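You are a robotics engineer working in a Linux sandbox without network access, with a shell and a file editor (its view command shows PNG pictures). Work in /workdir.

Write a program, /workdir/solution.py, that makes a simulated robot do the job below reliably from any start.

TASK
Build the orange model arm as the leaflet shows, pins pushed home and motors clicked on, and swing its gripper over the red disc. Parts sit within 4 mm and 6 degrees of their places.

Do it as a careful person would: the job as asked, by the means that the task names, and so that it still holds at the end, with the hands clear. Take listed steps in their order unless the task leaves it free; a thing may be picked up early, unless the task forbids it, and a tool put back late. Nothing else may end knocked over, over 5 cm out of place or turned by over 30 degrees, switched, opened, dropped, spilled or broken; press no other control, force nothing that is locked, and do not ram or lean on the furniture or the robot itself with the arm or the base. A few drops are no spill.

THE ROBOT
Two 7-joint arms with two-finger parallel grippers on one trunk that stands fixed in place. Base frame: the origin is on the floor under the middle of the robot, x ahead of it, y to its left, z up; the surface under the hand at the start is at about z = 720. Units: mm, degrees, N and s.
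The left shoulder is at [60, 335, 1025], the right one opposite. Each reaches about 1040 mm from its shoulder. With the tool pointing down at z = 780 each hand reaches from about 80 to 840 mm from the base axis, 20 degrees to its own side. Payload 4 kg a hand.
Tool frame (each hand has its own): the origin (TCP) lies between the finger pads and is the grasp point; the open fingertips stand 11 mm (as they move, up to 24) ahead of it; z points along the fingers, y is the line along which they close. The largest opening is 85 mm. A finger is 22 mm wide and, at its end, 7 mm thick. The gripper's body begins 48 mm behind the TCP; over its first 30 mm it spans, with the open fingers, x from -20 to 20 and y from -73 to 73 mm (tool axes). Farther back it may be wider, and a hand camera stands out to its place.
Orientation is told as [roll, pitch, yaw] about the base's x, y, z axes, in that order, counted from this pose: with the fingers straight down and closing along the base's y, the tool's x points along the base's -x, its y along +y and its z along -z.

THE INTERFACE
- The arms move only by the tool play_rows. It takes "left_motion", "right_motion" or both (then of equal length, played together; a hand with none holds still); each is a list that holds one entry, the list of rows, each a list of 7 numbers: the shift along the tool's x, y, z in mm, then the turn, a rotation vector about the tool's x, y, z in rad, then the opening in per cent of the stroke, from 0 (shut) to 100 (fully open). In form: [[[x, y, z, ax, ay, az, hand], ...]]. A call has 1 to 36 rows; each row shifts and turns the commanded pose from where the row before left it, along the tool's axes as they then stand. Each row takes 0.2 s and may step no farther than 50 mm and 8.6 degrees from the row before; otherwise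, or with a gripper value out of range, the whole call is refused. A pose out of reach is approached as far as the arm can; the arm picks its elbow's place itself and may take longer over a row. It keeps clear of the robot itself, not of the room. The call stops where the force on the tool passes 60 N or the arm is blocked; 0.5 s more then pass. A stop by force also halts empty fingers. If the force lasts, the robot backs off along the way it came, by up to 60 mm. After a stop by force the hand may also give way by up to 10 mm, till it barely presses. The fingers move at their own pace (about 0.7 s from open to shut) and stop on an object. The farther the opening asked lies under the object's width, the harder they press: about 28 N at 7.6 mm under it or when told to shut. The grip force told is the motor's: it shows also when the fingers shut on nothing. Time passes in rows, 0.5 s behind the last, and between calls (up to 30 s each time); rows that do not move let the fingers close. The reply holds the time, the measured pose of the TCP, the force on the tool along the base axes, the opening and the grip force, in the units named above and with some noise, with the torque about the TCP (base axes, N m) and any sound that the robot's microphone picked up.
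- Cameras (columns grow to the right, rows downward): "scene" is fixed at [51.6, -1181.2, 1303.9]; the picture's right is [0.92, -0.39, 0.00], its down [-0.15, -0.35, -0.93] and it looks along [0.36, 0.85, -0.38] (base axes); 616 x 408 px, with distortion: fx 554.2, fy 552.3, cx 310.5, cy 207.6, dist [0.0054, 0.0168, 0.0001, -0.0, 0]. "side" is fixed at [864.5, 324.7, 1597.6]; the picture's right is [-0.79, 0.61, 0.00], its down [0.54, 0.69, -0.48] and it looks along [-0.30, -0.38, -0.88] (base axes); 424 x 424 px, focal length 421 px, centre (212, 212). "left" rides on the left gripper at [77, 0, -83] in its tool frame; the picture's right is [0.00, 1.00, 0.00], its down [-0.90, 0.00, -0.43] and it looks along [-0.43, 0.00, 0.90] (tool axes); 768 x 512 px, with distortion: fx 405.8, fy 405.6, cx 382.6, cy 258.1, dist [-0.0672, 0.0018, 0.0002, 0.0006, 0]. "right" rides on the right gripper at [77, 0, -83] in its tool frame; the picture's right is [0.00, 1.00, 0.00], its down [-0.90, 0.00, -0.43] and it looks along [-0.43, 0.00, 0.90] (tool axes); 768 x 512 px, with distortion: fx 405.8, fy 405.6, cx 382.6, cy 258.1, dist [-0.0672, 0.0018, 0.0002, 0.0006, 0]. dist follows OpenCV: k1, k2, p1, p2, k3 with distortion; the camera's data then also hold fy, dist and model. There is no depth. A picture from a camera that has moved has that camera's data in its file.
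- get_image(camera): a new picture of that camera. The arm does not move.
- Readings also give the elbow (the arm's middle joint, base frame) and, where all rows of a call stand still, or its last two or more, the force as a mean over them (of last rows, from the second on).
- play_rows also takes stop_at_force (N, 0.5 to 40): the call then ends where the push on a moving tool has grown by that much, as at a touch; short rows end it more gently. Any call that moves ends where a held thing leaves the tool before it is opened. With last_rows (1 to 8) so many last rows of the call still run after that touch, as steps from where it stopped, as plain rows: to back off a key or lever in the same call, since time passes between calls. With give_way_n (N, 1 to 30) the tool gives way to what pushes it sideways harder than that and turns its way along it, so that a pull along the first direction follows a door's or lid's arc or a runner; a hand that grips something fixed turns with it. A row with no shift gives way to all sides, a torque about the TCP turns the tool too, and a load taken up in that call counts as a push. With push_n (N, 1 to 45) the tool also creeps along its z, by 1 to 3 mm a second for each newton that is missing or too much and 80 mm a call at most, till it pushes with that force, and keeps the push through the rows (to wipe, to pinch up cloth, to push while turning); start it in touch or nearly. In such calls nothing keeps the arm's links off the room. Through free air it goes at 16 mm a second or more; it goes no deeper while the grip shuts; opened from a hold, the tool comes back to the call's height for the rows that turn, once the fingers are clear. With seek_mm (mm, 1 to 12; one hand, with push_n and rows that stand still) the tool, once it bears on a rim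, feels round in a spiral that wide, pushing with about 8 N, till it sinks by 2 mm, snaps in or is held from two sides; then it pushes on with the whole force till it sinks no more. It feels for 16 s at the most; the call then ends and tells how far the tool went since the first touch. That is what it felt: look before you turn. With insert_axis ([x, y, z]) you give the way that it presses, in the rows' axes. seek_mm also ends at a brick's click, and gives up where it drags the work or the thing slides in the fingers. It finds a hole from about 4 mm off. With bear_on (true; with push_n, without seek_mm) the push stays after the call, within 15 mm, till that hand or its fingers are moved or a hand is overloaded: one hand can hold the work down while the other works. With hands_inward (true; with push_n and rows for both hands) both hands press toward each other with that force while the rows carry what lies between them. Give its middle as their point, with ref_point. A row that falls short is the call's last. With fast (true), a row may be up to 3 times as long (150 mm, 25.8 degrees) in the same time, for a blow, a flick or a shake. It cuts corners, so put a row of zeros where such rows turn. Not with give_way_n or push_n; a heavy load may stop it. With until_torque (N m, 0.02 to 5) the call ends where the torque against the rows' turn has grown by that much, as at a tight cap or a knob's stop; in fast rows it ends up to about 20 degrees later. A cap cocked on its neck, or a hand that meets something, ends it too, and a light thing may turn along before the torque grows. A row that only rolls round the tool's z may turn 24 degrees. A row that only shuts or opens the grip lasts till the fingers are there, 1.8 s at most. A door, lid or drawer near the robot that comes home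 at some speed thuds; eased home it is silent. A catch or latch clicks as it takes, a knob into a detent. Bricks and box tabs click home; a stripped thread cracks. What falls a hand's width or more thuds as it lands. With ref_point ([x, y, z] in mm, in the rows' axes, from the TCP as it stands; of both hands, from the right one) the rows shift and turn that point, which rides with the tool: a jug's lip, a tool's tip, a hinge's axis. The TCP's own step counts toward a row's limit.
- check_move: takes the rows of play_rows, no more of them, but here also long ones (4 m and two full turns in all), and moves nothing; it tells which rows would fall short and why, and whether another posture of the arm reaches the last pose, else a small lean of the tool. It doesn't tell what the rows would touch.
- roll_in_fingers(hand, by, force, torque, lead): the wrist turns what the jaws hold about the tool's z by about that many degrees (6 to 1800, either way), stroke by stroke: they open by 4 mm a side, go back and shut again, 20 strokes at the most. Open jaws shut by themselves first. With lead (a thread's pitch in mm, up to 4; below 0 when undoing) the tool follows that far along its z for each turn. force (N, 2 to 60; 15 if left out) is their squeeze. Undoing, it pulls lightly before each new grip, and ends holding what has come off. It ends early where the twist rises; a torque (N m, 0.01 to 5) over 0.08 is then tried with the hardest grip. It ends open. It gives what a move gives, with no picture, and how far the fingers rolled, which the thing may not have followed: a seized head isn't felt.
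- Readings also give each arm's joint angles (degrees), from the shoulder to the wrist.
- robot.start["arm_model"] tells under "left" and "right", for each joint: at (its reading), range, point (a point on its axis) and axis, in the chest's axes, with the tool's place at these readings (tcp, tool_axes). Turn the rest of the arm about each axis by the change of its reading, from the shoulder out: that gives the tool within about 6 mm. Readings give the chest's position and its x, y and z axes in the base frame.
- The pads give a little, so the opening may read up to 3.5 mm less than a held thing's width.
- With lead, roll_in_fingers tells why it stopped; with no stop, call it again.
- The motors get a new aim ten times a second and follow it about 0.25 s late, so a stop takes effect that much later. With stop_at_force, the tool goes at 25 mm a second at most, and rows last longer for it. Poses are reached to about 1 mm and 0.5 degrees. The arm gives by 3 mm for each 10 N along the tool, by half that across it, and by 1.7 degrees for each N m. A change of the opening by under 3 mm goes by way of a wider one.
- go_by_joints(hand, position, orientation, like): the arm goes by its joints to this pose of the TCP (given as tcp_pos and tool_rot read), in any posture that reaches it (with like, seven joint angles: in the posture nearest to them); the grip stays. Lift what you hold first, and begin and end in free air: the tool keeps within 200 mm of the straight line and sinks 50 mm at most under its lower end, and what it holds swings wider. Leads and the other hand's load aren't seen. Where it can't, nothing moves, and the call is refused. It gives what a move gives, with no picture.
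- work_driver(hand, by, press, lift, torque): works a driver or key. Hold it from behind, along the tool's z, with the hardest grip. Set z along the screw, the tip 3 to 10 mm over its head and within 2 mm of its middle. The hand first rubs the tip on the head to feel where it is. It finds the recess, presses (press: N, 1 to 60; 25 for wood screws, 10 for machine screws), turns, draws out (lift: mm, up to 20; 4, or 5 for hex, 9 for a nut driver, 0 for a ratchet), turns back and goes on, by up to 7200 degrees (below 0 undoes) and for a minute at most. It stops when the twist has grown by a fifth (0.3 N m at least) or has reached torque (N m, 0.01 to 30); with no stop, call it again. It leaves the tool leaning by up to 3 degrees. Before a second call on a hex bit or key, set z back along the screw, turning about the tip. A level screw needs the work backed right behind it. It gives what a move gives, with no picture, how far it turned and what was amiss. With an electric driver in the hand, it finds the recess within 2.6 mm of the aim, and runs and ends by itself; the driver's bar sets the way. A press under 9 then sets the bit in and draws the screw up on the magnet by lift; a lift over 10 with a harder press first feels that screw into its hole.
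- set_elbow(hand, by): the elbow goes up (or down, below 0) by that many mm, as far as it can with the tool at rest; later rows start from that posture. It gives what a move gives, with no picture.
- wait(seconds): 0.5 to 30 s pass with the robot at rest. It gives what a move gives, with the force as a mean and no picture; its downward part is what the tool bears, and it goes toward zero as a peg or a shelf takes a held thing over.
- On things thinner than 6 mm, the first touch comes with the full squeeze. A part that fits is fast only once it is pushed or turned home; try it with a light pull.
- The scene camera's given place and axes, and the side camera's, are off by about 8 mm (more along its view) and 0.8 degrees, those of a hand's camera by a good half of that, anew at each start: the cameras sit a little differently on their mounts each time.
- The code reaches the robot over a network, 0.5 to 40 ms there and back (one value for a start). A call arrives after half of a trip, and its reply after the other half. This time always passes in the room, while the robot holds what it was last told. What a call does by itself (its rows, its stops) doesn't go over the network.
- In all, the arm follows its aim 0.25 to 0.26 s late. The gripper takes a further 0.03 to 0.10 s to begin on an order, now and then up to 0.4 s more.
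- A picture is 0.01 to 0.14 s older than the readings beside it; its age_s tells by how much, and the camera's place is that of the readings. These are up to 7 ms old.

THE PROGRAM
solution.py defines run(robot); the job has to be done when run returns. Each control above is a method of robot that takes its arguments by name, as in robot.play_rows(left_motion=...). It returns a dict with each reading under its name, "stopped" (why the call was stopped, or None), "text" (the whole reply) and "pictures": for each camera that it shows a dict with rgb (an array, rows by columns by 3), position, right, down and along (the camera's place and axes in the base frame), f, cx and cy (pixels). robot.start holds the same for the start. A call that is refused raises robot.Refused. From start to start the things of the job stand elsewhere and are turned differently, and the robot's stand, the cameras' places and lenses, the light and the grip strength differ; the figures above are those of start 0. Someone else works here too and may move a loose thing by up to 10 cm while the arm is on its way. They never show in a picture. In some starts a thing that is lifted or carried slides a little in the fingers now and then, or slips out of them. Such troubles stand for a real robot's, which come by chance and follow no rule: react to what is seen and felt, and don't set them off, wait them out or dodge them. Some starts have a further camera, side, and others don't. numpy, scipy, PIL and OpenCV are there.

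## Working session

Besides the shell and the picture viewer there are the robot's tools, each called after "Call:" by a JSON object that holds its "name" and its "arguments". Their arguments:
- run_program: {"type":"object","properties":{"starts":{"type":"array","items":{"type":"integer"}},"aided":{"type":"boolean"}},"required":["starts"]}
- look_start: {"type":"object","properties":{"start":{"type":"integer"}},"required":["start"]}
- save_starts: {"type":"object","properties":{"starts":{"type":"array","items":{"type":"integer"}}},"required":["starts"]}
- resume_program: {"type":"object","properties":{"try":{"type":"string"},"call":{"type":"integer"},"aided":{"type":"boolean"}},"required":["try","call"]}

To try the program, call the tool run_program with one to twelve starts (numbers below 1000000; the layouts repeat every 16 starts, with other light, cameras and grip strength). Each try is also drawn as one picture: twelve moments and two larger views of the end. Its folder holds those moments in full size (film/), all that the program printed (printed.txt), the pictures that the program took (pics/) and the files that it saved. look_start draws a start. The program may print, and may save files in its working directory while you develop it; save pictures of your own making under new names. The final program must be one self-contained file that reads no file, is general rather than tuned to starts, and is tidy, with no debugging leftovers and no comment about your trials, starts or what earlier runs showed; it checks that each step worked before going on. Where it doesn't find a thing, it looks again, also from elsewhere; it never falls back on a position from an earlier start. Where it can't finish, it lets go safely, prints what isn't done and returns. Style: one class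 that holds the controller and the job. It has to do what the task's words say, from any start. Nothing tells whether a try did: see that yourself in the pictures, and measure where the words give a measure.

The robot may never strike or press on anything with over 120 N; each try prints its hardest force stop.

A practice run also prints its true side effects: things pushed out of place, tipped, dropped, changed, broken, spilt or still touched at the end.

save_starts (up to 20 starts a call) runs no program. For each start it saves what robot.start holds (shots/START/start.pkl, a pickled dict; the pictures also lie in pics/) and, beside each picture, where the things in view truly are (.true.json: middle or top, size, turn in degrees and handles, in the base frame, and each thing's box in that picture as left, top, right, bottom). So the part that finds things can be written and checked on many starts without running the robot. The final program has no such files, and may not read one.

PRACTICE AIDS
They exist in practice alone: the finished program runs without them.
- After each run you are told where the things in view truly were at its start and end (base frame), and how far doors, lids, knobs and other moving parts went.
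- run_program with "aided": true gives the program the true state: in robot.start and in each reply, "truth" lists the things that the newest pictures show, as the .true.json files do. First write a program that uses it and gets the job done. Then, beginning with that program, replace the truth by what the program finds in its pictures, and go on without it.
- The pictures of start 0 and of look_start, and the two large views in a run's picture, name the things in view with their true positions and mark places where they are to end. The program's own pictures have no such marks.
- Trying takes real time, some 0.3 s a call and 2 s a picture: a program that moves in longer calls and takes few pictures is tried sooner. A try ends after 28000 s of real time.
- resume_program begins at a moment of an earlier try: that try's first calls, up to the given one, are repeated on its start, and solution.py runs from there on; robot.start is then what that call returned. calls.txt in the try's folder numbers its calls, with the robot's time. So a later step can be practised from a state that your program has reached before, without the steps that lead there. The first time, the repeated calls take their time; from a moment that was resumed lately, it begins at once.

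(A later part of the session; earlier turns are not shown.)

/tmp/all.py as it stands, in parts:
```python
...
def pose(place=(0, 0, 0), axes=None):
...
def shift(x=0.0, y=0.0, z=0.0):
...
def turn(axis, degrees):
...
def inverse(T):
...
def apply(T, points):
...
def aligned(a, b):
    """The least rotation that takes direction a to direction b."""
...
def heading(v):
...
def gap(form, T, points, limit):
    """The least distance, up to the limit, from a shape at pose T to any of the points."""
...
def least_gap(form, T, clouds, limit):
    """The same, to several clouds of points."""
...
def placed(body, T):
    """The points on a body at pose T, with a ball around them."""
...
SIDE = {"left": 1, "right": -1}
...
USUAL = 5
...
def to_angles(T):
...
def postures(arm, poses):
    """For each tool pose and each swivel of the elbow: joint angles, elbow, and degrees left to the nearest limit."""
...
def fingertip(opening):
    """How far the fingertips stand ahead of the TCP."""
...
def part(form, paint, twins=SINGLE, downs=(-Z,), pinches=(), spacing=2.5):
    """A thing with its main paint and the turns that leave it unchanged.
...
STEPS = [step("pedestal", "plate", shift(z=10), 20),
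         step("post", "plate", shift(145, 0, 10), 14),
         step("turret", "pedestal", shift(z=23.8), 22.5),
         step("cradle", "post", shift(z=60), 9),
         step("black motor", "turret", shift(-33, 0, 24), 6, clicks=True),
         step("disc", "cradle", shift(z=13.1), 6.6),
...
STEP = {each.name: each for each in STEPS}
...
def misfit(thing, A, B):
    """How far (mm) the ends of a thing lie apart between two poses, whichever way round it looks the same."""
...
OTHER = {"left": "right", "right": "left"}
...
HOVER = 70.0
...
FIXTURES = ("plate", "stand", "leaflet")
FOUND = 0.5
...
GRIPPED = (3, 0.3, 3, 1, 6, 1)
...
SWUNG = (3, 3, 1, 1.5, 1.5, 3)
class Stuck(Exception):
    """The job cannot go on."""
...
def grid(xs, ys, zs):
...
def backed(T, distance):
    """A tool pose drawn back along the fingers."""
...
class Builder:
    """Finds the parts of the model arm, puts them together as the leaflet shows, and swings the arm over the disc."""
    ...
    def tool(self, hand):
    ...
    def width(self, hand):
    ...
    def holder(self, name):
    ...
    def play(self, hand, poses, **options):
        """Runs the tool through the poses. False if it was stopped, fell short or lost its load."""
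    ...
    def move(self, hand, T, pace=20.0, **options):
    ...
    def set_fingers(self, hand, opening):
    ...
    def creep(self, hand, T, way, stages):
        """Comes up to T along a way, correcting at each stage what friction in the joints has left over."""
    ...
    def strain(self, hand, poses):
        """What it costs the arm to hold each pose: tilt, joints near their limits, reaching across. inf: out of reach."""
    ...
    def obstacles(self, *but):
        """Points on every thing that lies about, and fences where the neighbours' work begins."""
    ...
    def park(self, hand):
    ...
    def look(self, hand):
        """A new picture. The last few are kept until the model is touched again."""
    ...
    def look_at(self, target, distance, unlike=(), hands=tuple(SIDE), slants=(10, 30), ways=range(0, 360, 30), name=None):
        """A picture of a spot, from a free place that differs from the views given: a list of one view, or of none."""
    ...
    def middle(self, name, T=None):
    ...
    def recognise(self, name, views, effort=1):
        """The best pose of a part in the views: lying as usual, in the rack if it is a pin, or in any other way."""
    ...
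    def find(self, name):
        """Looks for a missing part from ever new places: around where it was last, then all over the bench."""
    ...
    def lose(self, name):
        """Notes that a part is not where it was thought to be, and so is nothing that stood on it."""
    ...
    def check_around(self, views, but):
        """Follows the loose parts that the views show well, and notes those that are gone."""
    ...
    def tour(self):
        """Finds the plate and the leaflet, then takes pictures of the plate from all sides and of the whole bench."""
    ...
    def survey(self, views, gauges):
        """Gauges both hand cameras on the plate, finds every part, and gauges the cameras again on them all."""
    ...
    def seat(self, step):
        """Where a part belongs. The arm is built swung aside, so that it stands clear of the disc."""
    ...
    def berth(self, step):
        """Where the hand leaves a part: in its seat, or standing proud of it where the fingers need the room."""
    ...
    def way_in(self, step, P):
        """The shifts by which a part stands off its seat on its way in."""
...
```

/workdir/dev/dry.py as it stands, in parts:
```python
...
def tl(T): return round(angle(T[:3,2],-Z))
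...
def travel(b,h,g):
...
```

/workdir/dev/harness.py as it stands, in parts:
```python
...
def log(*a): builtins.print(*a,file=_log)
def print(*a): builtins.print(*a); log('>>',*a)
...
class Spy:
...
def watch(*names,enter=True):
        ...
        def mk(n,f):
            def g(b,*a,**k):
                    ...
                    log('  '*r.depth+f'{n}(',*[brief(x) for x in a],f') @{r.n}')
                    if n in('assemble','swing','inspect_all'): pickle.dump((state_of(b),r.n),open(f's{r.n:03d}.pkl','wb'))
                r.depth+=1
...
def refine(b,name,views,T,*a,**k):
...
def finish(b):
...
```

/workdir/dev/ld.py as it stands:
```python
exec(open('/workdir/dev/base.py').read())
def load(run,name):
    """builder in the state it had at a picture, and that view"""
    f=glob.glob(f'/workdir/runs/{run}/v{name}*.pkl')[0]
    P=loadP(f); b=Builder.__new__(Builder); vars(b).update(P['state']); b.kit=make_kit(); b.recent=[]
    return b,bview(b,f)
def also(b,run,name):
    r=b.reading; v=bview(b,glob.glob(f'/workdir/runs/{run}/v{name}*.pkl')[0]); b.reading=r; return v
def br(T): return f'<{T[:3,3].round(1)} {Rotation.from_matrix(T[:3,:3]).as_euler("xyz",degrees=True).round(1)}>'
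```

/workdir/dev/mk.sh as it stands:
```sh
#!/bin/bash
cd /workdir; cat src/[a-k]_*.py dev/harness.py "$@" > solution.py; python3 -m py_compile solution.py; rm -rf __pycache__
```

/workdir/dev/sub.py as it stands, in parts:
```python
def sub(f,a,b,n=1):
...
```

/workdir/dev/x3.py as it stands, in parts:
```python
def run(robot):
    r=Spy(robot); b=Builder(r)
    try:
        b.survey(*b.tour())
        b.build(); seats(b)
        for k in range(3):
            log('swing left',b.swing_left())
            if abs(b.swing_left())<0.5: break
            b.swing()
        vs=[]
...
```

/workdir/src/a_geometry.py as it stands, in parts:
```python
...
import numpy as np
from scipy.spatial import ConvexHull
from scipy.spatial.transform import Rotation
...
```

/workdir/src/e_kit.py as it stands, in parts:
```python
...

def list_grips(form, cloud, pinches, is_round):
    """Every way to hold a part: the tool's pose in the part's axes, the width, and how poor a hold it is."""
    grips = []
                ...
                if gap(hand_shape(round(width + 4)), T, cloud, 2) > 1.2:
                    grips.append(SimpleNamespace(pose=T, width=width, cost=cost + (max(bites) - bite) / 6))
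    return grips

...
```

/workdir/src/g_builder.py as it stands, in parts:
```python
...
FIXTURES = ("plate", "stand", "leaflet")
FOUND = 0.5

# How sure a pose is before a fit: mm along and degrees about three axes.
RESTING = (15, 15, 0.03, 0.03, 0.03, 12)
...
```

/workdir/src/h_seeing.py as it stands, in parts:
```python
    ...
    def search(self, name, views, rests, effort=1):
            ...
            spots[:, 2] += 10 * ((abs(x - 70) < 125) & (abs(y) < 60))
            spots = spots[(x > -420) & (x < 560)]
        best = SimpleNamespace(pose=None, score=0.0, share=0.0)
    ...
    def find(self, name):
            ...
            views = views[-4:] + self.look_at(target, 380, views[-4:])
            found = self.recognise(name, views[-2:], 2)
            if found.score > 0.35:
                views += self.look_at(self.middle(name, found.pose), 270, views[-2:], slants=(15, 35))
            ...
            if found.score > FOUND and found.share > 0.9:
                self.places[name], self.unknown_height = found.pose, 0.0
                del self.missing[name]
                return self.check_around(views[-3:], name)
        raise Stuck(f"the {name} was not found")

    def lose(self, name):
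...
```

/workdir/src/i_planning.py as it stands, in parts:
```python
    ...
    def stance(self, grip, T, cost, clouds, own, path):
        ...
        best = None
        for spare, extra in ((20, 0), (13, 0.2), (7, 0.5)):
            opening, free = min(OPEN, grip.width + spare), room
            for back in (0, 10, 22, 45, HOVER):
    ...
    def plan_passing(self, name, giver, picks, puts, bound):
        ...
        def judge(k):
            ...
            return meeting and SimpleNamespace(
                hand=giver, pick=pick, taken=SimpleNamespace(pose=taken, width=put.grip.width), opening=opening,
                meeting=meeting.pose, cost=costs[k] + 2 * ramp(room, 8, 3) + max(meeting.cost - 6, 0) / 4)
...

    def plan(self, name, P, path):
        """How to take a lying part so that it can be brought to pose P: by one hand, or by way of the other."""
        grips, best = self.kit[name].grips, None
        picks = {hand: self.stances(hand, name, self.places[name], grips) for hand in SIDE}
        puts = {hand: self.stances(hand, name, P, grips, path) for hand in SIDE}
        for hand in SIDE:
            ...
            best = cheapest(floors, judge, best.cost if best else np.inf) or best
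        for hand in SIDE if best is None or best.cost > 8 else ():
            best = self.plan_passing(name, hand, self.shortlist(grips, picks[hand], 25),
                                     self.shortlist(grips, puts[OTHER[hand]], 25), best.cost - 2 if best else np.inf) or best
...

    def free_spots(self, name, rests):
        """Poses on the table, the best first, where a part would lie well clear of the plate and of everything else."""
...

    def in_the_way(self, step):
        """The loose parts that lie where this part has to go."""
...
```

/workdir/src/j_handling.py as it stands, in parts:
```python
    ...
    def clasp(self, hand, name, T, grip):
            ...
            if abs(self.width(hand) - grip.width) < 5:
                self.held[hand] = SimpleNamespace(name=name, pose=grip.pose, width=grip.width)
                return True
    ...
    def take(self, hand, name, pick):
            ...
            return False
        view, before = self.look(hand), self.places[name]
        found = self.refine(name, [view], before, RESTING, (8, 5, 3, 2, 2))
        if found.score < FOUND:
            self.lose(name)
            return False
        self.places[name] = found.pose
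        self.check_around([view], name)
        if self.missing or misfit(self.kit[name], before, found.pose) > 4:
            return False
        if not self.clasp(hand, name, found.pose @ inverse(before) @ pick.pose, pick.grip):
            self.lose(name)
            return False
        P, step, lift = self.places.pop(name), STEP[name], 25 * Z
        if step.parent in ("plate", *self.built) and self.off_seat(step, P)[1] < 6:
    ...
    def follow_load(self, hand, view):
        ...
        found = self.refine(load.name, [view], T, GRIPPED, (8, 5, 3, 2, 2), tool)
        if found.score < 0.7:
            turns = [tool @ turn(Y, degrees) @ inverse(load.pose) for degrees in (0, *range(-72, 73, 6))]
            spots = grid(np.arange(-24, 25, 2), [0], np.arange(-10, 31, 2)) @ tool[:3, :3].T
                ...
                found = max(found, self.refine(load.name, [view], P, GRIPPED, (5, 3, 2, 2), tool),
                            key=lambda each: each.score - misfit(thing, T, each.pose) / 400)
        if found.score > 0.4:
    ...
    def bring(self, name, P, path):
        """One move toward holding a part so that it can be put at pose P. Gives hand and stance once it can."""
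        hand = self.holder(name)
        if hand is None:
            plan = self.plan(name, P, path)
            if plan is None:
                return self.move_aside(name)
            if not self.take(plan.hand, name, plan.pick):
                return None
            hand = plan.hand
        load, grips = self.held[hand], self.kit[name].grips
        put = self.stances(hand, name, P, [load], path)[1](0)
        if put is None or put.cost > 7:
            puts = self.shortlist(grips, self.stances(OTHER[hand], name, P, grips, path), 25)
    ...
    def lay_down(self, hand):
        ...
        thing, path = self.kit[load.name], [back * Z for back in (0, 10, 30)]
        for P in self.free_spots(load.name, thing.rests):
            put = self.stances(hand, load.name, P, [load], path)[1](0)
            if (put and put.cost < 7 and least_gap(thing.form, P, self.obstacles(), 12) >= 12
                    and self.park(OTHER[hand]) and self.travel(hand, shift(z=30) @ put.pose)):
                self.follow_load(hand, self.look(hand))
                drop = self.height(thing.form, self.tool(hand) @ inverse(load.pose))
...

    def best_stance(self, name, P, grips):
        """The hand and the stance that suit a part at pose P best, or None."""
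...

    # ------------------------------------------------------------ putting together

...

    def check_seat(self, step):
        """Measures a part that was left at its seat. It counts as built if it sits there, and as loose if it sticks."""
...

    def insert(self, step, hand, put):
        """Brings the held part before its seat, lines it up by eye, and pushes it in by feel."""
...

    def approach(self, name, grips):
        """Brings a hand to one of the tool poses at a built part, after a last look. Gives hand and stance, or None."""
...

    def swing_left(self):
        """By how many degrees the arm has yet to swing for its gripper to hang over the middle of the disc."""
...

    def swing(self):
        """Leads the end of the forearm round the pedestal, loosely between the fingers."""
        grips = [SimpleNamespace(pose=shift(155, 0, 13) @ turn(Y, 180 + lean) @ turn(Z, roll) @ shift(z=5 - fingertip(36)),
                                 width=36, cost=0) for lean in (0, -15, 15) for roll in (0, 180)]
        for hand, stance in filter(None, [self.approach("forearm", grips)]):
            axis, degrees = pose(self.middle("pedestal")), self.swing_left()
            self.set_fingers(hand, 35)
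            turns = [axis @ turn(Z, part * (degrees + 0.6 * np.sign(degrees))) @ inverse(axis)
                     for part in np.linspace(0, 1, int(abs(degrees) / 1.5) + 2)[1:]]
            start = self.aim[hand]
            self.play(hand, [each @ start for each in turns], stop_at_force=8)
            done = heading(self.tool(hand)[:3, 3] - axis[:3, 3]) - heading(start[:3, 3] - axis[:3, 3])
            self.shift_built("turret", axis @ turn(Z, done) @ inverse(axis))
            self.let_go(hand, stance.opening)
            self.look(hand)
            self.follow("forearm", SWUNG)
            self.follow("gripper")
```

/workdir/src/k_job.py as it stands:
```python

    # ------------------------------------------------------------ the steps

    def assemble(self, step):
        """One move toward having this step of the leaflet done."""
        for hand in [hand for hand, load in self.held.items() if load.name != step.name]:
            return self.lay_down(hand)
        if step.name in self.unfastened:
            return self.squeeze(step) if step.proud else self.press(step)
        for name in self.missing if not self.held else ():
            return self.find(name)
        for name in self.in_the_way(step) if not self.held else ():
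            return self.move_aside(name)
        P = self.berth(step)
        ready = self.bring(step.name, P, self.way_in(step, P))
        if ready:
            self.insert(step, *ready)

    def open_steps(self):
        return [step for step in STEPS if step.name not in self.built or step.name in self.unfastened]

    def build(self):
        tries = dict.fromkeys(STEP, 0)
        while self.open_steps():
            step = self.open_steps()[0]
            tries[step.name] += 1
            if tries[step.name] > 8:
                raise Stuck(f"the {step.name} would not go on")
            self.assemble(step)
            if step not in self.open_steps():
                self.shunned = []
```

View /workdir/v/a.png

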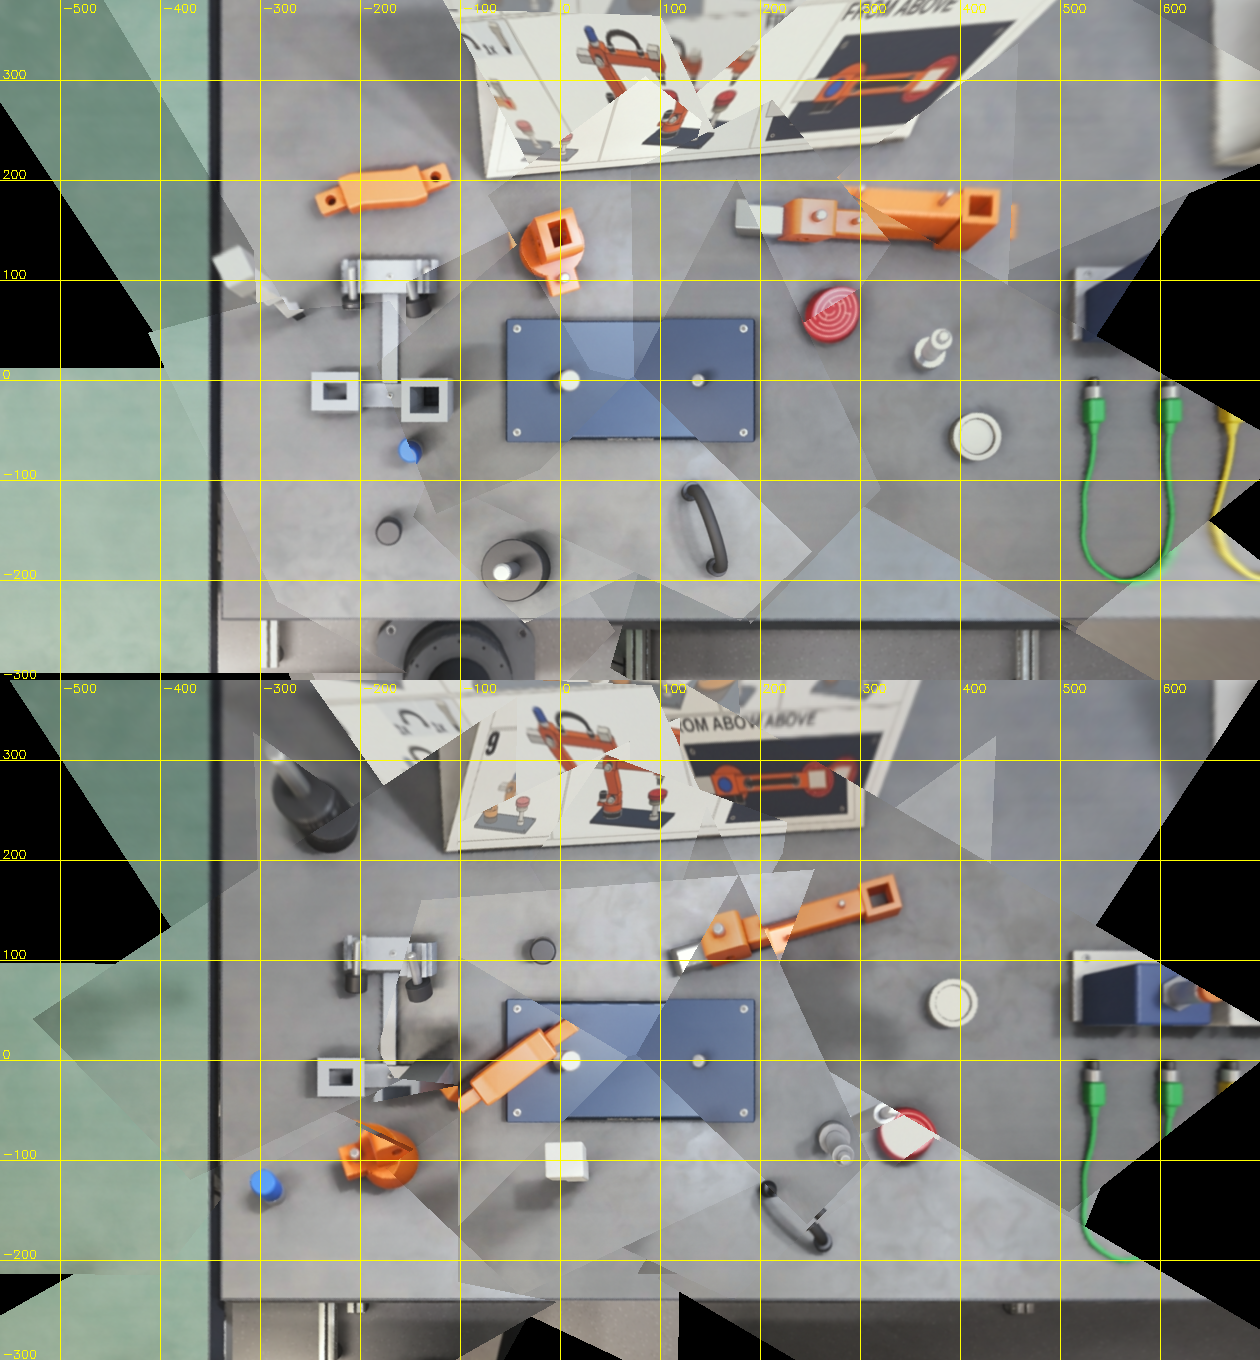

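```bash
cd /workdir && cp -r src /tmp/src_013 && python3 - <<'E'
exec(open('dev/sub.py').read())
# ---- grips
sub('e','''def list_grips(form''','''def hold(T, width, cost=0.0, spares=(20, 13, 7), square=None):
    """A tool pose in a part's axes: the width there, how poor a hold it is, and how much wider to open for it.

    square: what the pose becomes when a part that is taken with leaning fingers turns square to them.
    """
    return SimpleNamespace(pose=T, width=width, cost=cost, spares=spares, square=T if square is None else square)


def list_grips(form''')
sub('e','''    """Every way to hold a part: the tool's pose in the part's axes, the width, and how poor a hold it is."""''','''    """Every way to hold a part."""''')
sub('e','grips.append(SimpleNamespace(pose=T, width=width, cost=cost + (max(bites) - bite) / 6))','grips.append(hold(T, width, cost + (max(bites) - bite) / 6))')
sub('i','''        for spare, extra in ((20, 0), (13, 0.2), (7, 0.5)):
''','''        for spare, extra in zip(grip.spares, (0, 0.2, 0.5)):
''')
sub('i','taken=SimpleNamespace(pose=taken, width=put.grip.width)','taken=hold(taken, put.grip.width)')
sub('j','''self.held[hand] = SimpleNamespace(name=name, pose=grip.pose, width=grip.width)''','''self.held[hand] = SimpleNamespace(name=name, **vars(hold(grip.square, grip.width)))''')
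# ---- bench
sub('g','''FOUND = 0.5
''','''FOUND = 0.5
BENCH = np.array([(-340, -240), (500, 300)])  # corners of this workplace in the plate's axes
''')
sub('h','''            spots = spots[(x > -420) & (x < 560)]''','''            spots = spots[(x > BENCH[0, 0] - 60) & (x < BENCH[1, 0]) & (y > BENCH[0, 1])]''')
s=open('src/i_planning.py').read()
a=s.index('    def free_spots'); b=s.index('    def in_the_way')
s=s[:a]+'''    def free_spots(self, name):
        """Poses on the bench, the best first, where a part would lie well clear of the edges and of everything else."""
        thing, plate = self.kit[name], self.places["plate"]
        others = cKDTree(np.vstack([cloud.points[::3, :2] for cloud in self.obstacles(name)]))
        spots = apply(plate, grid(np.arange(-280, 441, 30), np.arange(-190, 171, 30), [0]))
        spots = spots[(spots[:, 0] > 400) & (spots[:, 0] < 750)]
        beside_model = np.linalg.norm(spots - plate[:3, 3], axis=1)
        poses, costs = [], []
        for order, rest in enumerate(thing.rests):
            for yaw in range(0, 1 if thing.is_round and abs(rest[2, 2]) > 0.99 else 360, 45):
                T = turn(Z, yaw) @ shift(*-apply(rest, thing.form.middle)[:2]) @ rest
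                points = spots[:, None] + apply(T, thing.cloud[::len(thing.cloud) // 60])
                flat = apply(inverse(plate), points)[..., :2]
                room = np.minimum(others.query(points[..., :2])[0],
                                  np.minimum(flat - BENCH[0], BENCH[1] - flat).min(-1) - 25).min(1)
                cost = abs(beside_model - 220) / 8 - np.minimum(room, 65) + 15 * min(order, 2)
                for k in [k for k in np.argsort(cost) if room[k] > 15][:5]:
                    poses.append(pose(spots[k]) @ T)
                    costs.append(cost[k])
        return [poses[k] for k in np.argsort(costs)]

'''+s[b:]
open('src/i_planning.py','w').write(s)
sub('a','from scipy.spatial import ConvexHull','from scipy.spatial import ConvexHull, cKDTree')
sub('j','''        for P in self.free_spots(load.name, thing.rests):
            put = self.stances(hand, load.name, P, [load], path)[1](0)
            if (put and put.cost < 7 and least_gap(thing.form, P, self.obstacles(), 12) >= 12
                    and self.park(OTHER[hand]) and self.travel(hand, shift(z=30) @ put.pose)):
''','''        for P in self.free_spots(load.name):
            put = self.stances(hand, load.name, P, [load], path)[1](0)
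            if put and put.cost < 7 and self.park(OTHER[hand]) and self.travel(hand, shift(z=30) @ put.pose):
''')
s=open('src/j_handling.py').read()
a=s.index('    def best_stance'); b=s.index('    # ------------------------------------------------------------ putting')
s=s[:a]+'''    def best_stance(self, name, P, grips, path=(np.zeros(3),)):
        """The hand and the stance that suit a part at pose P best, or None."""
        options = [(hand, stance) for hand in SIDE
                   for stance in self.shortlist(grips, self.stances(hand, name, P, grips, path), 8)]
        return min(options, key=lambda entry: entry[1].cost, default=None)

    def take_anyhow(self, name, tried=()):
        """Takes a loose part by any grip, with leaning fingers if need be. Takes a neighbour if it is hemmed in."""
        grips = self.kit[name].grips
        leaning = [hold(grip.pose @ shift(z=12) @ turn(X, lean) @ shift(z=-15), grip.width + 3, grip.cost, (17, 12),
                        backed(grip.pose, 6)) for grip in grips for lean in (-16, 16)]
        option = self.best_stance(name, self.places[name], grips) or self.best_stance(name, self.places[name], leaning)
        if option:
            return self.take(option[0], name, option[1])
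        near = self.loose_near(self.kit[name].form, [self.places[name]], 60, name, *tried)
        if not near:
            raise Stuck(f"there is no room to take the {name}")
        return self.take_anyhow(near[0], (name, *tried))

'''+s[b:]
open('src/j_handling.py','w').write(s)
s=open('src/i_planning.py').read()
a=s.index('    def in_the_way')
s=s[:a]+'''    def loose_near(self, form, poses, within, *but):
        """The loose parts, the nearest first, that lie so near to a shape at any of the poses."""
        gaps = {name: min(gap(form, P, placed(self.kit[name], T).points, within) for P in poses)
                for name, T in self.places.items() if name not in (*FIXTURES, *self.built, *but)}
        return sorted((name for name in gaps if gaps[name] < within), key=gaps.get)
'''
open('src/i_planning.py','w').write(s)
E
grep -n "move_aside\|in_the_way" src/*.py dev/*.py | cut -c1-150; cat dev/dry.py
```

```text
src/j_handling.py:89:                return self.move_aside(name)
src/k_job.py:12:        for name in self.in_the_way(step) if not self.held else ():
src/k_job.py:13:            return self.move_aside(name)
dev/harness.py:68:watch('find_fixture','tour','survey','find','assemble','take','pass_over','lay_down','move_aside','insert','follow_load','follow','l
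dev/t16.py:28:        t=time.time(); P=b.berth(st); path=b.way_in(st,P); blk=b.in_the_way(st)
# kinematic dry run of the whole job with perfect vision
__name__='x'
exec(open('dev/t16.py').read())
import traceback
_pr=Fake.play_rows
def play_rows(s,**kw):
    L=_pr(s,**kw); L['text']='heard: snap' if kw.get('stop_at_force') else ''; L['stopped']=None
    for h in SIDE:
        if h+'_motion' in kw and L[h+'_grip_width']<1: L[h+'_grip_width']=s.obj[h]
    s.t=getattr(s,'t',0)+0.7+0.2*len(next(v for k,v in kw.items() if 'motion' in k)[0])
    return L
Fake.play_rows=play_rows
Builder.look=lambda b,h: b.recent.append(SimpleNamespace(hand=h,tool=b.tool(h),camera=b.tool(h)@CAMERA)) or b.recent[-1]
Builder.refine=lambda b,n,v,T,*a,**k: SimpleNamespace(pose=T,score=0.9,share=1.0)
Builder.check_around=lambda *a:None
_cl=Builder.clasp
def clasp(b,h,n,T,g): b.robot.obj[h]=g.width; return _cl(b,h,n,T,g)
Builder.clasp=clasp
_sq=Builder.squeeze
def squeeze(b,s): b.robot.obj=dict.fromkeys(SIDE,47.6); return _sq(b,s)
Builder.squeeze=squeeze
ev=[]
def note(n,f):
    g=getattr(Builder,n)
    def w(b,*a,**k):
        r=g(b,*a,**k); s=f(b,a,r)
        if s: ev.append(s)
        return r
    setattr(Builder,n,w)
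def tl(T): return round(angle(T[:3,2],-Z))
_tr=Builder.travel
def travel(b,h,g):
    t=time.time(); n=b.robot.rows; r=_tr(b,h,g)
    if not r: ev.append(f'FAIL({h[0]},{g[:3,3].round()},{to_angles(g).round()})')
    elif time.time()-t>1.5: ev.append(f'(detour {time.time()-t:.0f}s {b.robot.rows-n}r)')
    return r
Builder.travel=travel
note('take',lambda b,a,r: f'\n   {a[1]} {a[0][0]}{tl(a[2].pose)}/{a[2].cost:.1f}')
note('pass_over',lambda b,a,r: f'pass{r}')
note('lay_down',lambda b,a,r: 'laid')
note('insert',lambda b,a,r: f'-> {a[1][0]}{tl(a[2].pose)}/{a[2].cost:.1f}')
note('approach',lambda b,a,r: r and f'+{a[0]} {r[0][0]}{tl(r[1].pose)}/{r[1].cost:.1f}')
if __name__=='x':
  for k in map(int,sys.argv[1:]):
    b=from_truth(k); b.robot.obj=dict.fromkeys(SIDE,0); t=time.time(); ev.clear()
    try: b.build(); b.swing(); ev.append(f'left {b.swing_left():.1f}')
    except Stuck as e: ev.append('STUCK '+str(e))
    except Exception: ev.append(traceback.format_exc())
    out=[o.strip()[:170] for o in ' '.join(ev).split('\n   ') if not __import__('re').fullmatch(r'[a-z ]+ [lr](0|15)/[01]\.\d -> [lr](0|15)/[012]\.\d',o.strip())][:12]
    print('layout',k,b.places['plate'][:2,3],f'calls {b.robot.n} sim {b.robot.t:.0f} cpu {time.time()-t:.0f}:',' | '.join(out),flush=True)
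```

```bash
cd /workdir && python3 - <<'E'
exec(open('dev/sub.py').read())
sub('j','''            if plan is None:
                return self.move_aside(name)
            if not self.take(plan.hand, name, plan.pick):
                return None
            hand = plan.hand
        load, grips = self.held[hand], self.kit[name].grips
''','''            if plan is None and not self.best_stance(name, P, grips, path):
                return self.make_room(name, P)
            if not (self.take(plan.hand, name, plan.pick) if plan else self.take_anyhow(name)):
                return None
            hand = self.holder(name)
            if hand is None:
                return None
        load = self.held[hand]
''')
sub('j','''        hand = self.holder(name)
        if hand is None:
            plan =''','''        hand, grips = self.holder(name), self.kit[name].grips
        if hand is None:
            plan =''')
sub('j','''        if option:
            return self.take(option[0], name, option[1])
        near = self.loose_near(self.kit[name].form, [self.places[name]], 60, name, *tried)
        if not near:
            raise Stuck(f"there is no room to take the {name}")
        return self.take_anyhow(near[0], (name, *tried))
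''','''        return self.take(option[0], name, option[1]) if option else self.make_room(name, self.places[name], tried)

    def make_room(self, name, P, tried=()):
        """Takes up the loose part that lies nearest to a part's pose P, so that it gets laid elsewhere."""
        near = self.loose_near(self.kit[name].form, [P], 100, name, *tried)
        if not near:
            raise Stuck(f"there is no room for the hand at the {name}")
        self.take_anyhow(near[0], (name, *tried))
''')
sub('j','''"""Takes a loose part by any grip, with leaning fingers if need be. Takes a neighbour if it is hemmed in."""''','''"""Takes a loose part by any grip, with leaning fingers if it lies too far out for a square one."""''')
sub('j','''        if found.score < 0.7:
            turns''','''        if found.score < 0.65:
            turns''')
sub('j','''                            key=lambda each: each.score - misfit(thing, T, each.pose) / 400)''','''                            key=lambda each: each.score - min(misfit(thing, T, each.pose) / 100, 0.1))''')
s=open('src/j_handling.py').read()
a=s.index('    def check_seat'); b=s.index('    def insert')
s=s[:a]+'''    def seen_at_seat(self, step):
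        """Whether the recent views show a part at its seat. It counts as built if it sits there, as loose if it sticks."""
        best = SimpleNamespace(score=0.0)
        for out in np.arange(0, step.depth + 5, 6):
            P = self.berth(step) @ shift(*(-out * step.way))
            found = self.refine(step.name, self.recent, P, (1.5, 1.5, 1.5, 2, 2, 3), (8, 5, 3, 2, 2))
            best = found if found.score > best.score + 0.03 else best
            if best.score > 0.65:
                break
        if best.score > FOUND:
            self.places[step.name] = best.pose
            out, beside, turned = self.off_seat(step, best.pose)
            if out < (17 if step.proud else 6 if step.clicks else 3.5) and beside < 6 and turned < 12:
                self.built.append(step.name)
                if step.proud or step.clicks:
                    self.unfastened.add(step.name)
        return best.score > FOUND

    def check_seat(self, step):
        """Measures a part that was left at its seat, from further sides if there is any doubt."""
        for count in range(3):
            if count:
                self.look_at(self.middle(step.name, self.seat(step)), 240, self.recent, slants=(35, 55), name=step.name)
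            if step.parent != "plate":
                self.follow(step.parent)
            seen = self.seen_at_seat(step)
            if step.name in self.built or seen and count:
                return
        self.lose(step.name)

'''+s[b:]
open('src/j_handling.py','w').write(s)
sub('j','''        self.look(hand)
        if step.parent != "plate":
            self.follow(step.parent)
        self.check_seat(step)
        if step.name in self.built and (step.proud or step.clicks and self.clicks == clicks):
            self.unfastened.add(step.name)
''','''        self.look(hand)
        self.check_seat(step)
        if step.clicks and self.clicks > clicks:
            self.unfastened.discard(step.name)
''')
s=open('src/j_handling.py').read()
a=s.index('    def approach'); b=s.index('    def swing_left')
s=s[:a]+'''    def approach(self, name, grips, path=(np.zeros(3),)):
        """Brings a hand to one of the tool poses at a built part, after a last look. Gives the hand, or None."""
        P = self.seat(STEP[name]) if STEP[name].proud else self.places[name]
        option = self.best_stance(name, P, grips, path)
        if option is None:
            return self.make_room(name, P)
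        hand, stance = option
        self.park(OTHER[hand])
        self.set_fingers(hand, stance.opening)
        if not self.travel(hand, backed(stance.pose, HOVER)):
            return None
        anchor = STEP[name].parent if STEP[name].proud else name
        before = self.places[anchor]
        self.look(hand)
        self.follow(anchor)
        T, self.recent = self.places[anchor] @ inverse(before) @ stance.pose, []
        if self.creep(hand, T, T[:3, 2], (22, 6)):
            return hand
        self.let_go(hand, stance.opening)

    def squeeze(self, step):
        """Pushes a pin in with one finger, then shuts the fingers across its head and the far side of the joint."""
        way = self.seat(step)[:3, :3] @ step.way
        grips = [hold(shift(z=-1) @ aligned(Y, Z) @ turn(Z, roll) @ shift(z=bite - fingertip(74)), 74, cost, (0,))
                 for roll in (0, 180) for bite, cost in ((7, 0), (3, 1))]
        hand = self.approach(step.name, grips, [0 * way, 9 * way, 21 * way])
        if hand:
            start = self.aim[hand]
            self.move(hand, shift(*(21 * way)) @ start, 4, stop_at_force=3)
            self.move(hand, backed(shift(*(8.6 * way)) @ start, fingertip(49) - fingertip(74)), 6)
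            self.set_fingers(hand, 0)
            if 44 < self.width(hand) < 49.5:
                self.unfastened.remove(step.name)
                self.places[step.name] = self.seat(step)
            self.let_go(hand, 68)
            self.look(hand)
            self.follow_chain(step.name)

    def press(self, step):
        """Presses a motor down with the shut fingertips till it clicks on."""
        hand = self.approach(step.name, [hold(shift(z=34) @ turn(Y, 180 + lean) @ shift(z=-fingertip(0)), 0, 0, (0,))
                                         for lean in (0, -15, 15)])
        if hand:
            self.move(hand, shift(z=-22) @ self.aim[hand], 3, stop_at_force=20)
            self.unfastened.remove(step.name)
            self.let_go(hand, 0)
            self.look(hand)
            self.follow_chain(step.name)

'''+s[b:]
a=s.index('    def swing(self)')
s=s[:a]+'''    def swing(self):
        """Leads the end of the forearm round the pedestal, loosely between the fingers."""
        grips = [hold(shift(155, 0, 13) @ turn(Y, 180 + lean) @ turn(Z, roll) @ shift(z=5 - fingertip(36)), 36)
                 for lean in (0, -15, 15) for roll in (0, 180)]
        hand = self.approach("forearm", grips)
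        if hand:
            axis, degrees, start = pose(self.middle("pedestal")), self.swing_left(), self.aim[hand]
            self.set_fingers(hand, 35)
            parts = np.linspace(0, degrees + 0.6 * np.sign(degrees), int(abs(degrees) / 1.5) + 2)[1:]
            self.play(hand, [axis @ turn(Z, part) @ inverse(axis) @ start for part in parts], stop_at_force=8)
            done = heading(self.tool(hand)[:3, 3] - axis[:3, 3]) - heading(start[:3, 3] - axis[:3, 3])
            self.shift_built("turret", axis @ turn(Z, done) @ inverse(axis))
            self.let_go(hand, 56)
            self.look(hand)
            self.follow("forearm", SWUNG)
            self.follow("gripper")
'''
open('src/j_handling.py','w').write(s)
sub('h','''            found = self.recognise(name, views[-2:], 2)
''','''            if STEP[name].parent in ("plate", *self.built) and self.seen_at_seat(STEP[name]):
                break
            found = self.recognise(name, views[-2:], 2)
''')
sub('h','''                self.places[name], self.unknown_height = found.pose, 0.0
                del self.missing[name]
                return self.check_around(views[-3:], name)
        raise Stuck(f"the {name} was not found")
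''','''                self.places[name] = found.pose
                break
        else:
            raise Stuck(f"the {name} was not found")
        self.unknown_height = 0.0
        del self.missing[name]
        self.check_around(views[-3:], name)
''')
open('src/k_job.py','w').write('''
    # ------------------------------------------------------------ the steps

    def open_steps(self):
        return [step for step in STEPS if step.name not in self.built or step.name in self.unfastened]

    def assemble(self, step):
        """One move toward having this step of the leaflet done."""
        for hand in [hand for hand, load in self.held.items() if load.name != step.name]:
            return self.lay_down(hand)
        if step.name in self.unfastened:
            return self.squeeze(step) if step.proud else self.press(step)
        P = self.berth(step)
        path = self.way_in(step, P)
        if not self.held:
            for name in self.missing:
                return self.find(name)
            for name in self.loose_near(self.kit[step.name].form, [shift(*each) @ P for each in path], 4, step.name):
                return self.take_anyhow(name)
        ready = self.bring(step.name, P, path)
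        if ready:
            self.insert(step, *ready)

    def build(self):
        """Works through the steps that are still open, in the leaflet's order."""
        tries = dict.fromkeys(STEP, 0)
        while self.open_steps():
            step = self.open_steps()[0]
            tries[step.name] += 1
            if tries[step.name] > 12:
                raise Stuck(f"the {step.name} would not go on")
            self.assemble(step)
            if step not in self.open_steps():
                self.shunned = []

    def swing_over(self):
        for _ in range(5):
            if abs(self.swing_left()) < 0.6:
                return
            for hand in list(self.held):
                self.lay_down(hand)
            self.swing()

    def inspect(self):
        """Looks at the model from three sides, measures every part anew, and reopens the steps that have come undone."""
        views = []
        for _ in range(3):
            views += self.look_at(self.middle("plate") + 110 * Z, 300, views, slants=(45, 60))
        for step in STEPS:
            if step.name in self.built:
                seen = self.follow(step.name, SWUNG)
                out, beside, turned = self.off_seat(step, self.places[step.name])
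                if not seen or out > 3 or beside > 4 or turned > 6:
                    print(f"The {step.name} needs a closer look.")

    def run(self):
        try:
            self.survey(*self.tour())
            for _ in range(3):
                self.build()
                self.swing_over()
                self.inspect()
                if not self.open_steps() and abs(self.swing_left()) < 1:
                    print("The arm is built, and its gripper hangs over the disc.")
                    break
        except Stuck as reason:
            print(f"Stopped: {reason}.")
        for hand in SIDE:
            self.park(hand)
''')
sub('dev/harness.py',"'move_aside'","'take_anyhow','make_room','inspect'")
sub('dev/harness.py',"'inspect_all'","'inspect'")
sub('dev/dry.py',"""r and f'+{a[0]} {r[0][0]}{tl(r[1].pose)}/{r[1].cost:.1f}')""","""r and f'+{a[0]} {r[0]}{tl(b.aim[r])}')""")
open('dev/x3.py','w').write('''def run(robot):
    r=Spy(robot); b=Builder(r)
    try: b.run()
    except Exception as e: log(traceback.format_exc()); print('EXC',repr(e))
    if 'gripper' in b.built: log('swing left',b.swing_left())
    finish(b)
''')
E
cat dev/t16.py | head -30; nproc; python3 - <<'E'
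exec(open('dev/ld.py').read())
b,v=load('013_start1','296')
l=b.held['right']; sq=backed(l.pose@shift(z=15)@turn(X,-16)@shift(z=-12),6); sq2=backed(l.pose@shift(z=15)@turn(X,16)@shift(z=-12),6)
for p in (l.pose,sq,sq2):
    T=b.tool('right')@inverse(p); r=b.refine('forearm',[v],T,GRIPPED,(8,5,3,2,2),b.tool('right')); print(br(p),r.score,br(inverse(r.pose)@b.tool('right')))
E
```

```text
# offline planner test from truth
exec(open('dev/base.py').read())
def from_truth(k):
    b=Builder(Fake(shot(k))); b.unknown_height=0; tr=truth(k)
    pins=[t['centre'] for t in tr if t['name']=='joint pin']
    sy=round((np.mean(pins,0)[1]-170)/10)*10; sx=round((np.mean(pins,0)[0]-90)/25)*25
    P=b.places['plate']=pose((sx,sy,720))@turn(Z,-90); b.places['stand']=P@shift(-220,-15)
    b.places['shoulder pin'],b.places['elbow pin']=[b.places['stand']@r for r in RACK]
    L=[t for t in tr if 'leaflet' in t['name']]
    b.places['leaflet']=pose((*L[0]['centre'][:2],720))@turn(Z,L[0]['yaw']+90)@shift(-96.5) if L else pose((sx+227,sy-100,720))
    mot=iter(('black motor','blue motor'))
    for t in tr:
        n=NAMES.get(t['name']) or (t['name']=='model motor' and next(mot))
        if not n: continue
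        th=b.kit[n]
        if n=='lower arm': T=turn(Z,t['yaw'])@turn(X,90)
        else: T=turn(Z,t['yaw'])
        T=shift(*(np.array(t['centre'])-apply(T,th.form.middle)))@T
        if n!='lower arm' or t['centre'][2]<735: T[2,3]-=b.height(th.form,T)
        b.places[n]=T
    while not L and least_gap(b.kit['leaflet'].form,b.places['leaflet'],b.obstacles('leaflet')[:-2],15)<15: b.places['leaflet'][0,3]+=10
    return b
def show(s): return f"tilt {angle(s.pose[:3,2],-Z):.0f} yaw {to_angles(s.pose)[2]:.0f} open {s.opening-s.grip.width:.0f} c {s.cost:.1f}"
if __name__=='__main__':
  for k in map(int,sys.argv[1:]):
    b=from_truth(k); print('layout',k,b.places['plate'][:2,3],flush=True)
    for st in STEPS:
        t=time.time(); P=b.berth(st); path=b.way_in(st,P); blk=b.in_the_way(st)
        for n in blk: b.places[n]=b.free_spots(n,b.kit[n].rests[:1])[0]
        p=b.plan(st.name,P,path)
2
<[-0.  -4.1 32.4] [-164.    0.    0.]> 0.4422532254722607 <[-1.4 -5.5 37.2] [-164.2   -4.3   -1.1]>
<[-0.  0. 36.] [180.   0.   0.]> 0.8120852852750752 <[ 0.5 -0.2 37.9] [-179.3    0.2    0. ]>
<[-0.  -9.5 33.3] [-148.    0.    0.]> 0.33351077138213026 <[  1.1 -10.4  34.9] [-147.3   -7.4   -5.5]>
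```

```bash
cd /workdir && (python3 dev/dry.py 1 15 > /tmp/d1.txt 2>&1 & python3 dev/dry.py 3 13 > /tmp/d2.txt 2>&1; wait); cat /tmp/d1.txt /tmp/d2.txt | cut -c1-900; bash dev/mk.sh dev/x3.py
```

```text
layout 1 [675. -40.] calls 280 sim 500 cpu 58:  | turret l45/5.7 passTrue -> r30/1.4 | lower arm l45/7.5 passTrue -> r15/0.3 | shoulder pin l10/5.6 passTrue -> r21/2.5 +shoulder pin r45 | forearm r16/1.2 passTrue -> l90/6.6 | elbow pin r25/4.5 -> r15/3.2 +elbow pin r45 | gripper r45/2.6 -> r45/4.5 +forearm r0 left -0.6
layout 15 [575. -40.] calls 249 sim 448 cpu 45:  | lower arm l15/4.5 passTrue -> r15/0.3 | shoulder pin l40/4.4 -> l33/3.7 +shoulder pin r45 | elbow pin l25/3.8 -> l0/2.4 +elbow pin l45 | gripper r0/0.3 -> r0/0.0 +forearm r0 left -0.6
layout 3 [575. 110.] calls 269 sim 531 cpu 46:  | lower arm l1/0.6 passTrue -> r15/0.9 | gripper l0/0.0 laid | shoulder pin l40/4.4 -> l21/3.4 +shoulder pin r45 | elbow pin l25/3.6 -> l0/1.8 +elbow pin l45 | gripper l0/0.0 -> l0/0.6 +forearm r15 left -0.6
layout 13 [625.  10.] calls 254 sim 496 cpu 44:  | turret l30/1.4 -> l30/2.5 | lower arm l0/3.1 passTrue -> r15/0.5 | shoulder pin l40/4.4 -> l33/3.7 +shoulder pin r45 | elbow pin l25/3.7 -> l0/2.2 +elbow pin l45 | conduit l15/2.2 (detour 2s 40r) -> l15/0.6 | gripper r0/0.4 -> r0/0.1 +forearm r0 left -0.6
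```

```bash
cd /workdir && python3 - <<'E'
exec(open('dev/ld.py').read())
b,v=load('013_start1','296')
l=b.held['right']; l.pose=backed(l.pose@shift(z=15)@turn(X,-16)@shift(z=-12),6); l.spares=(20,13,7)
st=STEP['forearm']; P=b.berth(st)
for roll in (0,180):
    T=P@l.pose@turn(Z,roll); print(to_angles(T),T[:3,3],b.strain('right',T),b.strain('right',backed(T,70)),b.strain('right',shift(z=56)@T),postures(b.arms['right'],T).joints[0,USUAL])
print(b.arms['right'].limits.T)
E
```

```text
[-0.02 -1.05 65.51] [679.35 -33.56 921.95] 2.5305215455102767 inf inf [  21.25   62.51  -21.66   26.87   18.55   91.38 -145.36]
[   0.02    1.05 -114.49] [679.35 -33.56 921.95] 2.5305215455102767 inf inf [ 21.25  62.51 -21.66  26.87  18.55  91.38  34.64]
[[-175. -126. -175.    2. -175. -117. -175.]
 [ 175.  126.  175.  145.  175.  117.  175.]]
```

```bash
cd /workdir && python3 - <<'E'
exec(open('dev/sub.py').read())
sub('e','''def list_grips(form''','''def leaning(grips):
    """The grips with the fingers leant to either side, which reaches a little farther."""
    return [hold(grip.pose @ shift(z=12) @ turn(X, lean) @ shift(z=-15), grip.width + 3, grip.cost, (17, 12),
                 grip.pose @ shift(z=-7)) for grip in grips for lean in (-16, 16)]


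def list_grips(form''')
sub('i','''    def plan(self, name, P, path):''','''    def plan(self, name, P, path, grips):''')
sub('i','''        grips, best = self.kit[name].grips, None
''','''        squared, best = [hold(grip.square, grip.width, grip.cost) for grip in grips], None
''')
sub('i','puts = {hand: self.stances(hand, name, P, grips, path) for hand in SIDE}','puts = {hand: self.stances(hand, name, P, squared, path) for hand in SIDE}')
sub('i','''        for hand in SIDE if best is None or best.cost > 8 else ():
''','''        for hand in SIDE if grips is self.kit[name].grips and (best is None or best.cost > 8) else ():
''')
sub('j','''            plan = self.plan(name, P, path)
            if plan is None and not self.best_stance(name, P, grips, path):
                return self.make_room(name, P)
            if not (self.take(plan.hand, name, plan.pick) if plan else self.take_anyhow(name)):
                return None
            hand = self.holder(name)
            if hand is None:
                return None
''','''            plan = self.plan(name, P, path, grips) or self.plan(name, P, path, leaning(grips))
            if plan is None:
                return self.move_aside(name) if self.best_stance(name, P, grips, path) else self.make_room(name, P)
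            if not self.take(plan.hand, name, plan.pick):
                return None
            hand = plan.hand
''')
s=open('src/j_handling.py').read()
a=s.index('    def take_anyhow'); b=s.index('    # ------------------------------------------------------------ putting')
s=s[:a]+'''    def move_aside(self, name, tried=()):
        """Takes a loose part by any grip and lays it on a free patch."""
        grips, P = self.kit[name].grips, self.places[name]
        option = self.best_stance(name, P, grips) or self.best_stance(name, P, leaning(grips))
        if option is None:
            self.make_room(name, P, tried)
        elif self.take(option[0], name, option[1]):
            self.lay_down(option[0])

    def make_room(self, name, P, tried=()):
        """Moves the loose part aside that lies nearest to a part's pose P."""
        near = self.loose_near(self.kit[name].form, [P], 100, name, *tried)
        if not near:
            raise Stuck(f"there is no room for the hand at the {name}")
        self.move_aside(near[0], (name, *tried))

'''+s[b:]
open('src/j_handling.py','w').write(s)
sub('k','take_anyhow','move_aside')
sub('dev/harness.py',"'take_anyhow'","'move_aside'")
E
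(python3 dev/dry.py 1 > /tmp/d1.txt 2>&1 & python3 dev/dry.py 11 > /tmp/d2.txt 2>&1; wait); cat /tmp/d1.txt /tmp/d2.txt | cut -c1-900; bash dev/mk.sh dev/x3.py
```

```text
layout 1 [675. -40.] calls 268 sim 477 cpu 61:  | turret l45/5.7 passTrue -> r30/1.4 | lower arm l45/7.5 passTrue -> r15/0.3 | shoulder pin l10/5.6 passTrue -> r21/2.5 +shoulder pin r45 | forearm r16/0.4 -> r0/0.2 | elbow pin r25/4.5 -> r15/3.2 +elbow pin r45 | gripper r45/2.6 -> r45/4.5 +forearm r0 left -0.6
layout 11 [625.  10.] calls 254 sim 496 cpu 48:  | lower arm l1/1.6 passTrue -> r15/0.5 | shoulder pin l40/4.4 -> l33/3.7 +shoulder pin r45 | forearm r16/0.4 -> r0/0.4 | elbow pin l25/3.7 -> l0/2.2 +elbow pin l45 | gripper r0/0.7 -> r0/0.1 +forearm r0 left -0.6
```

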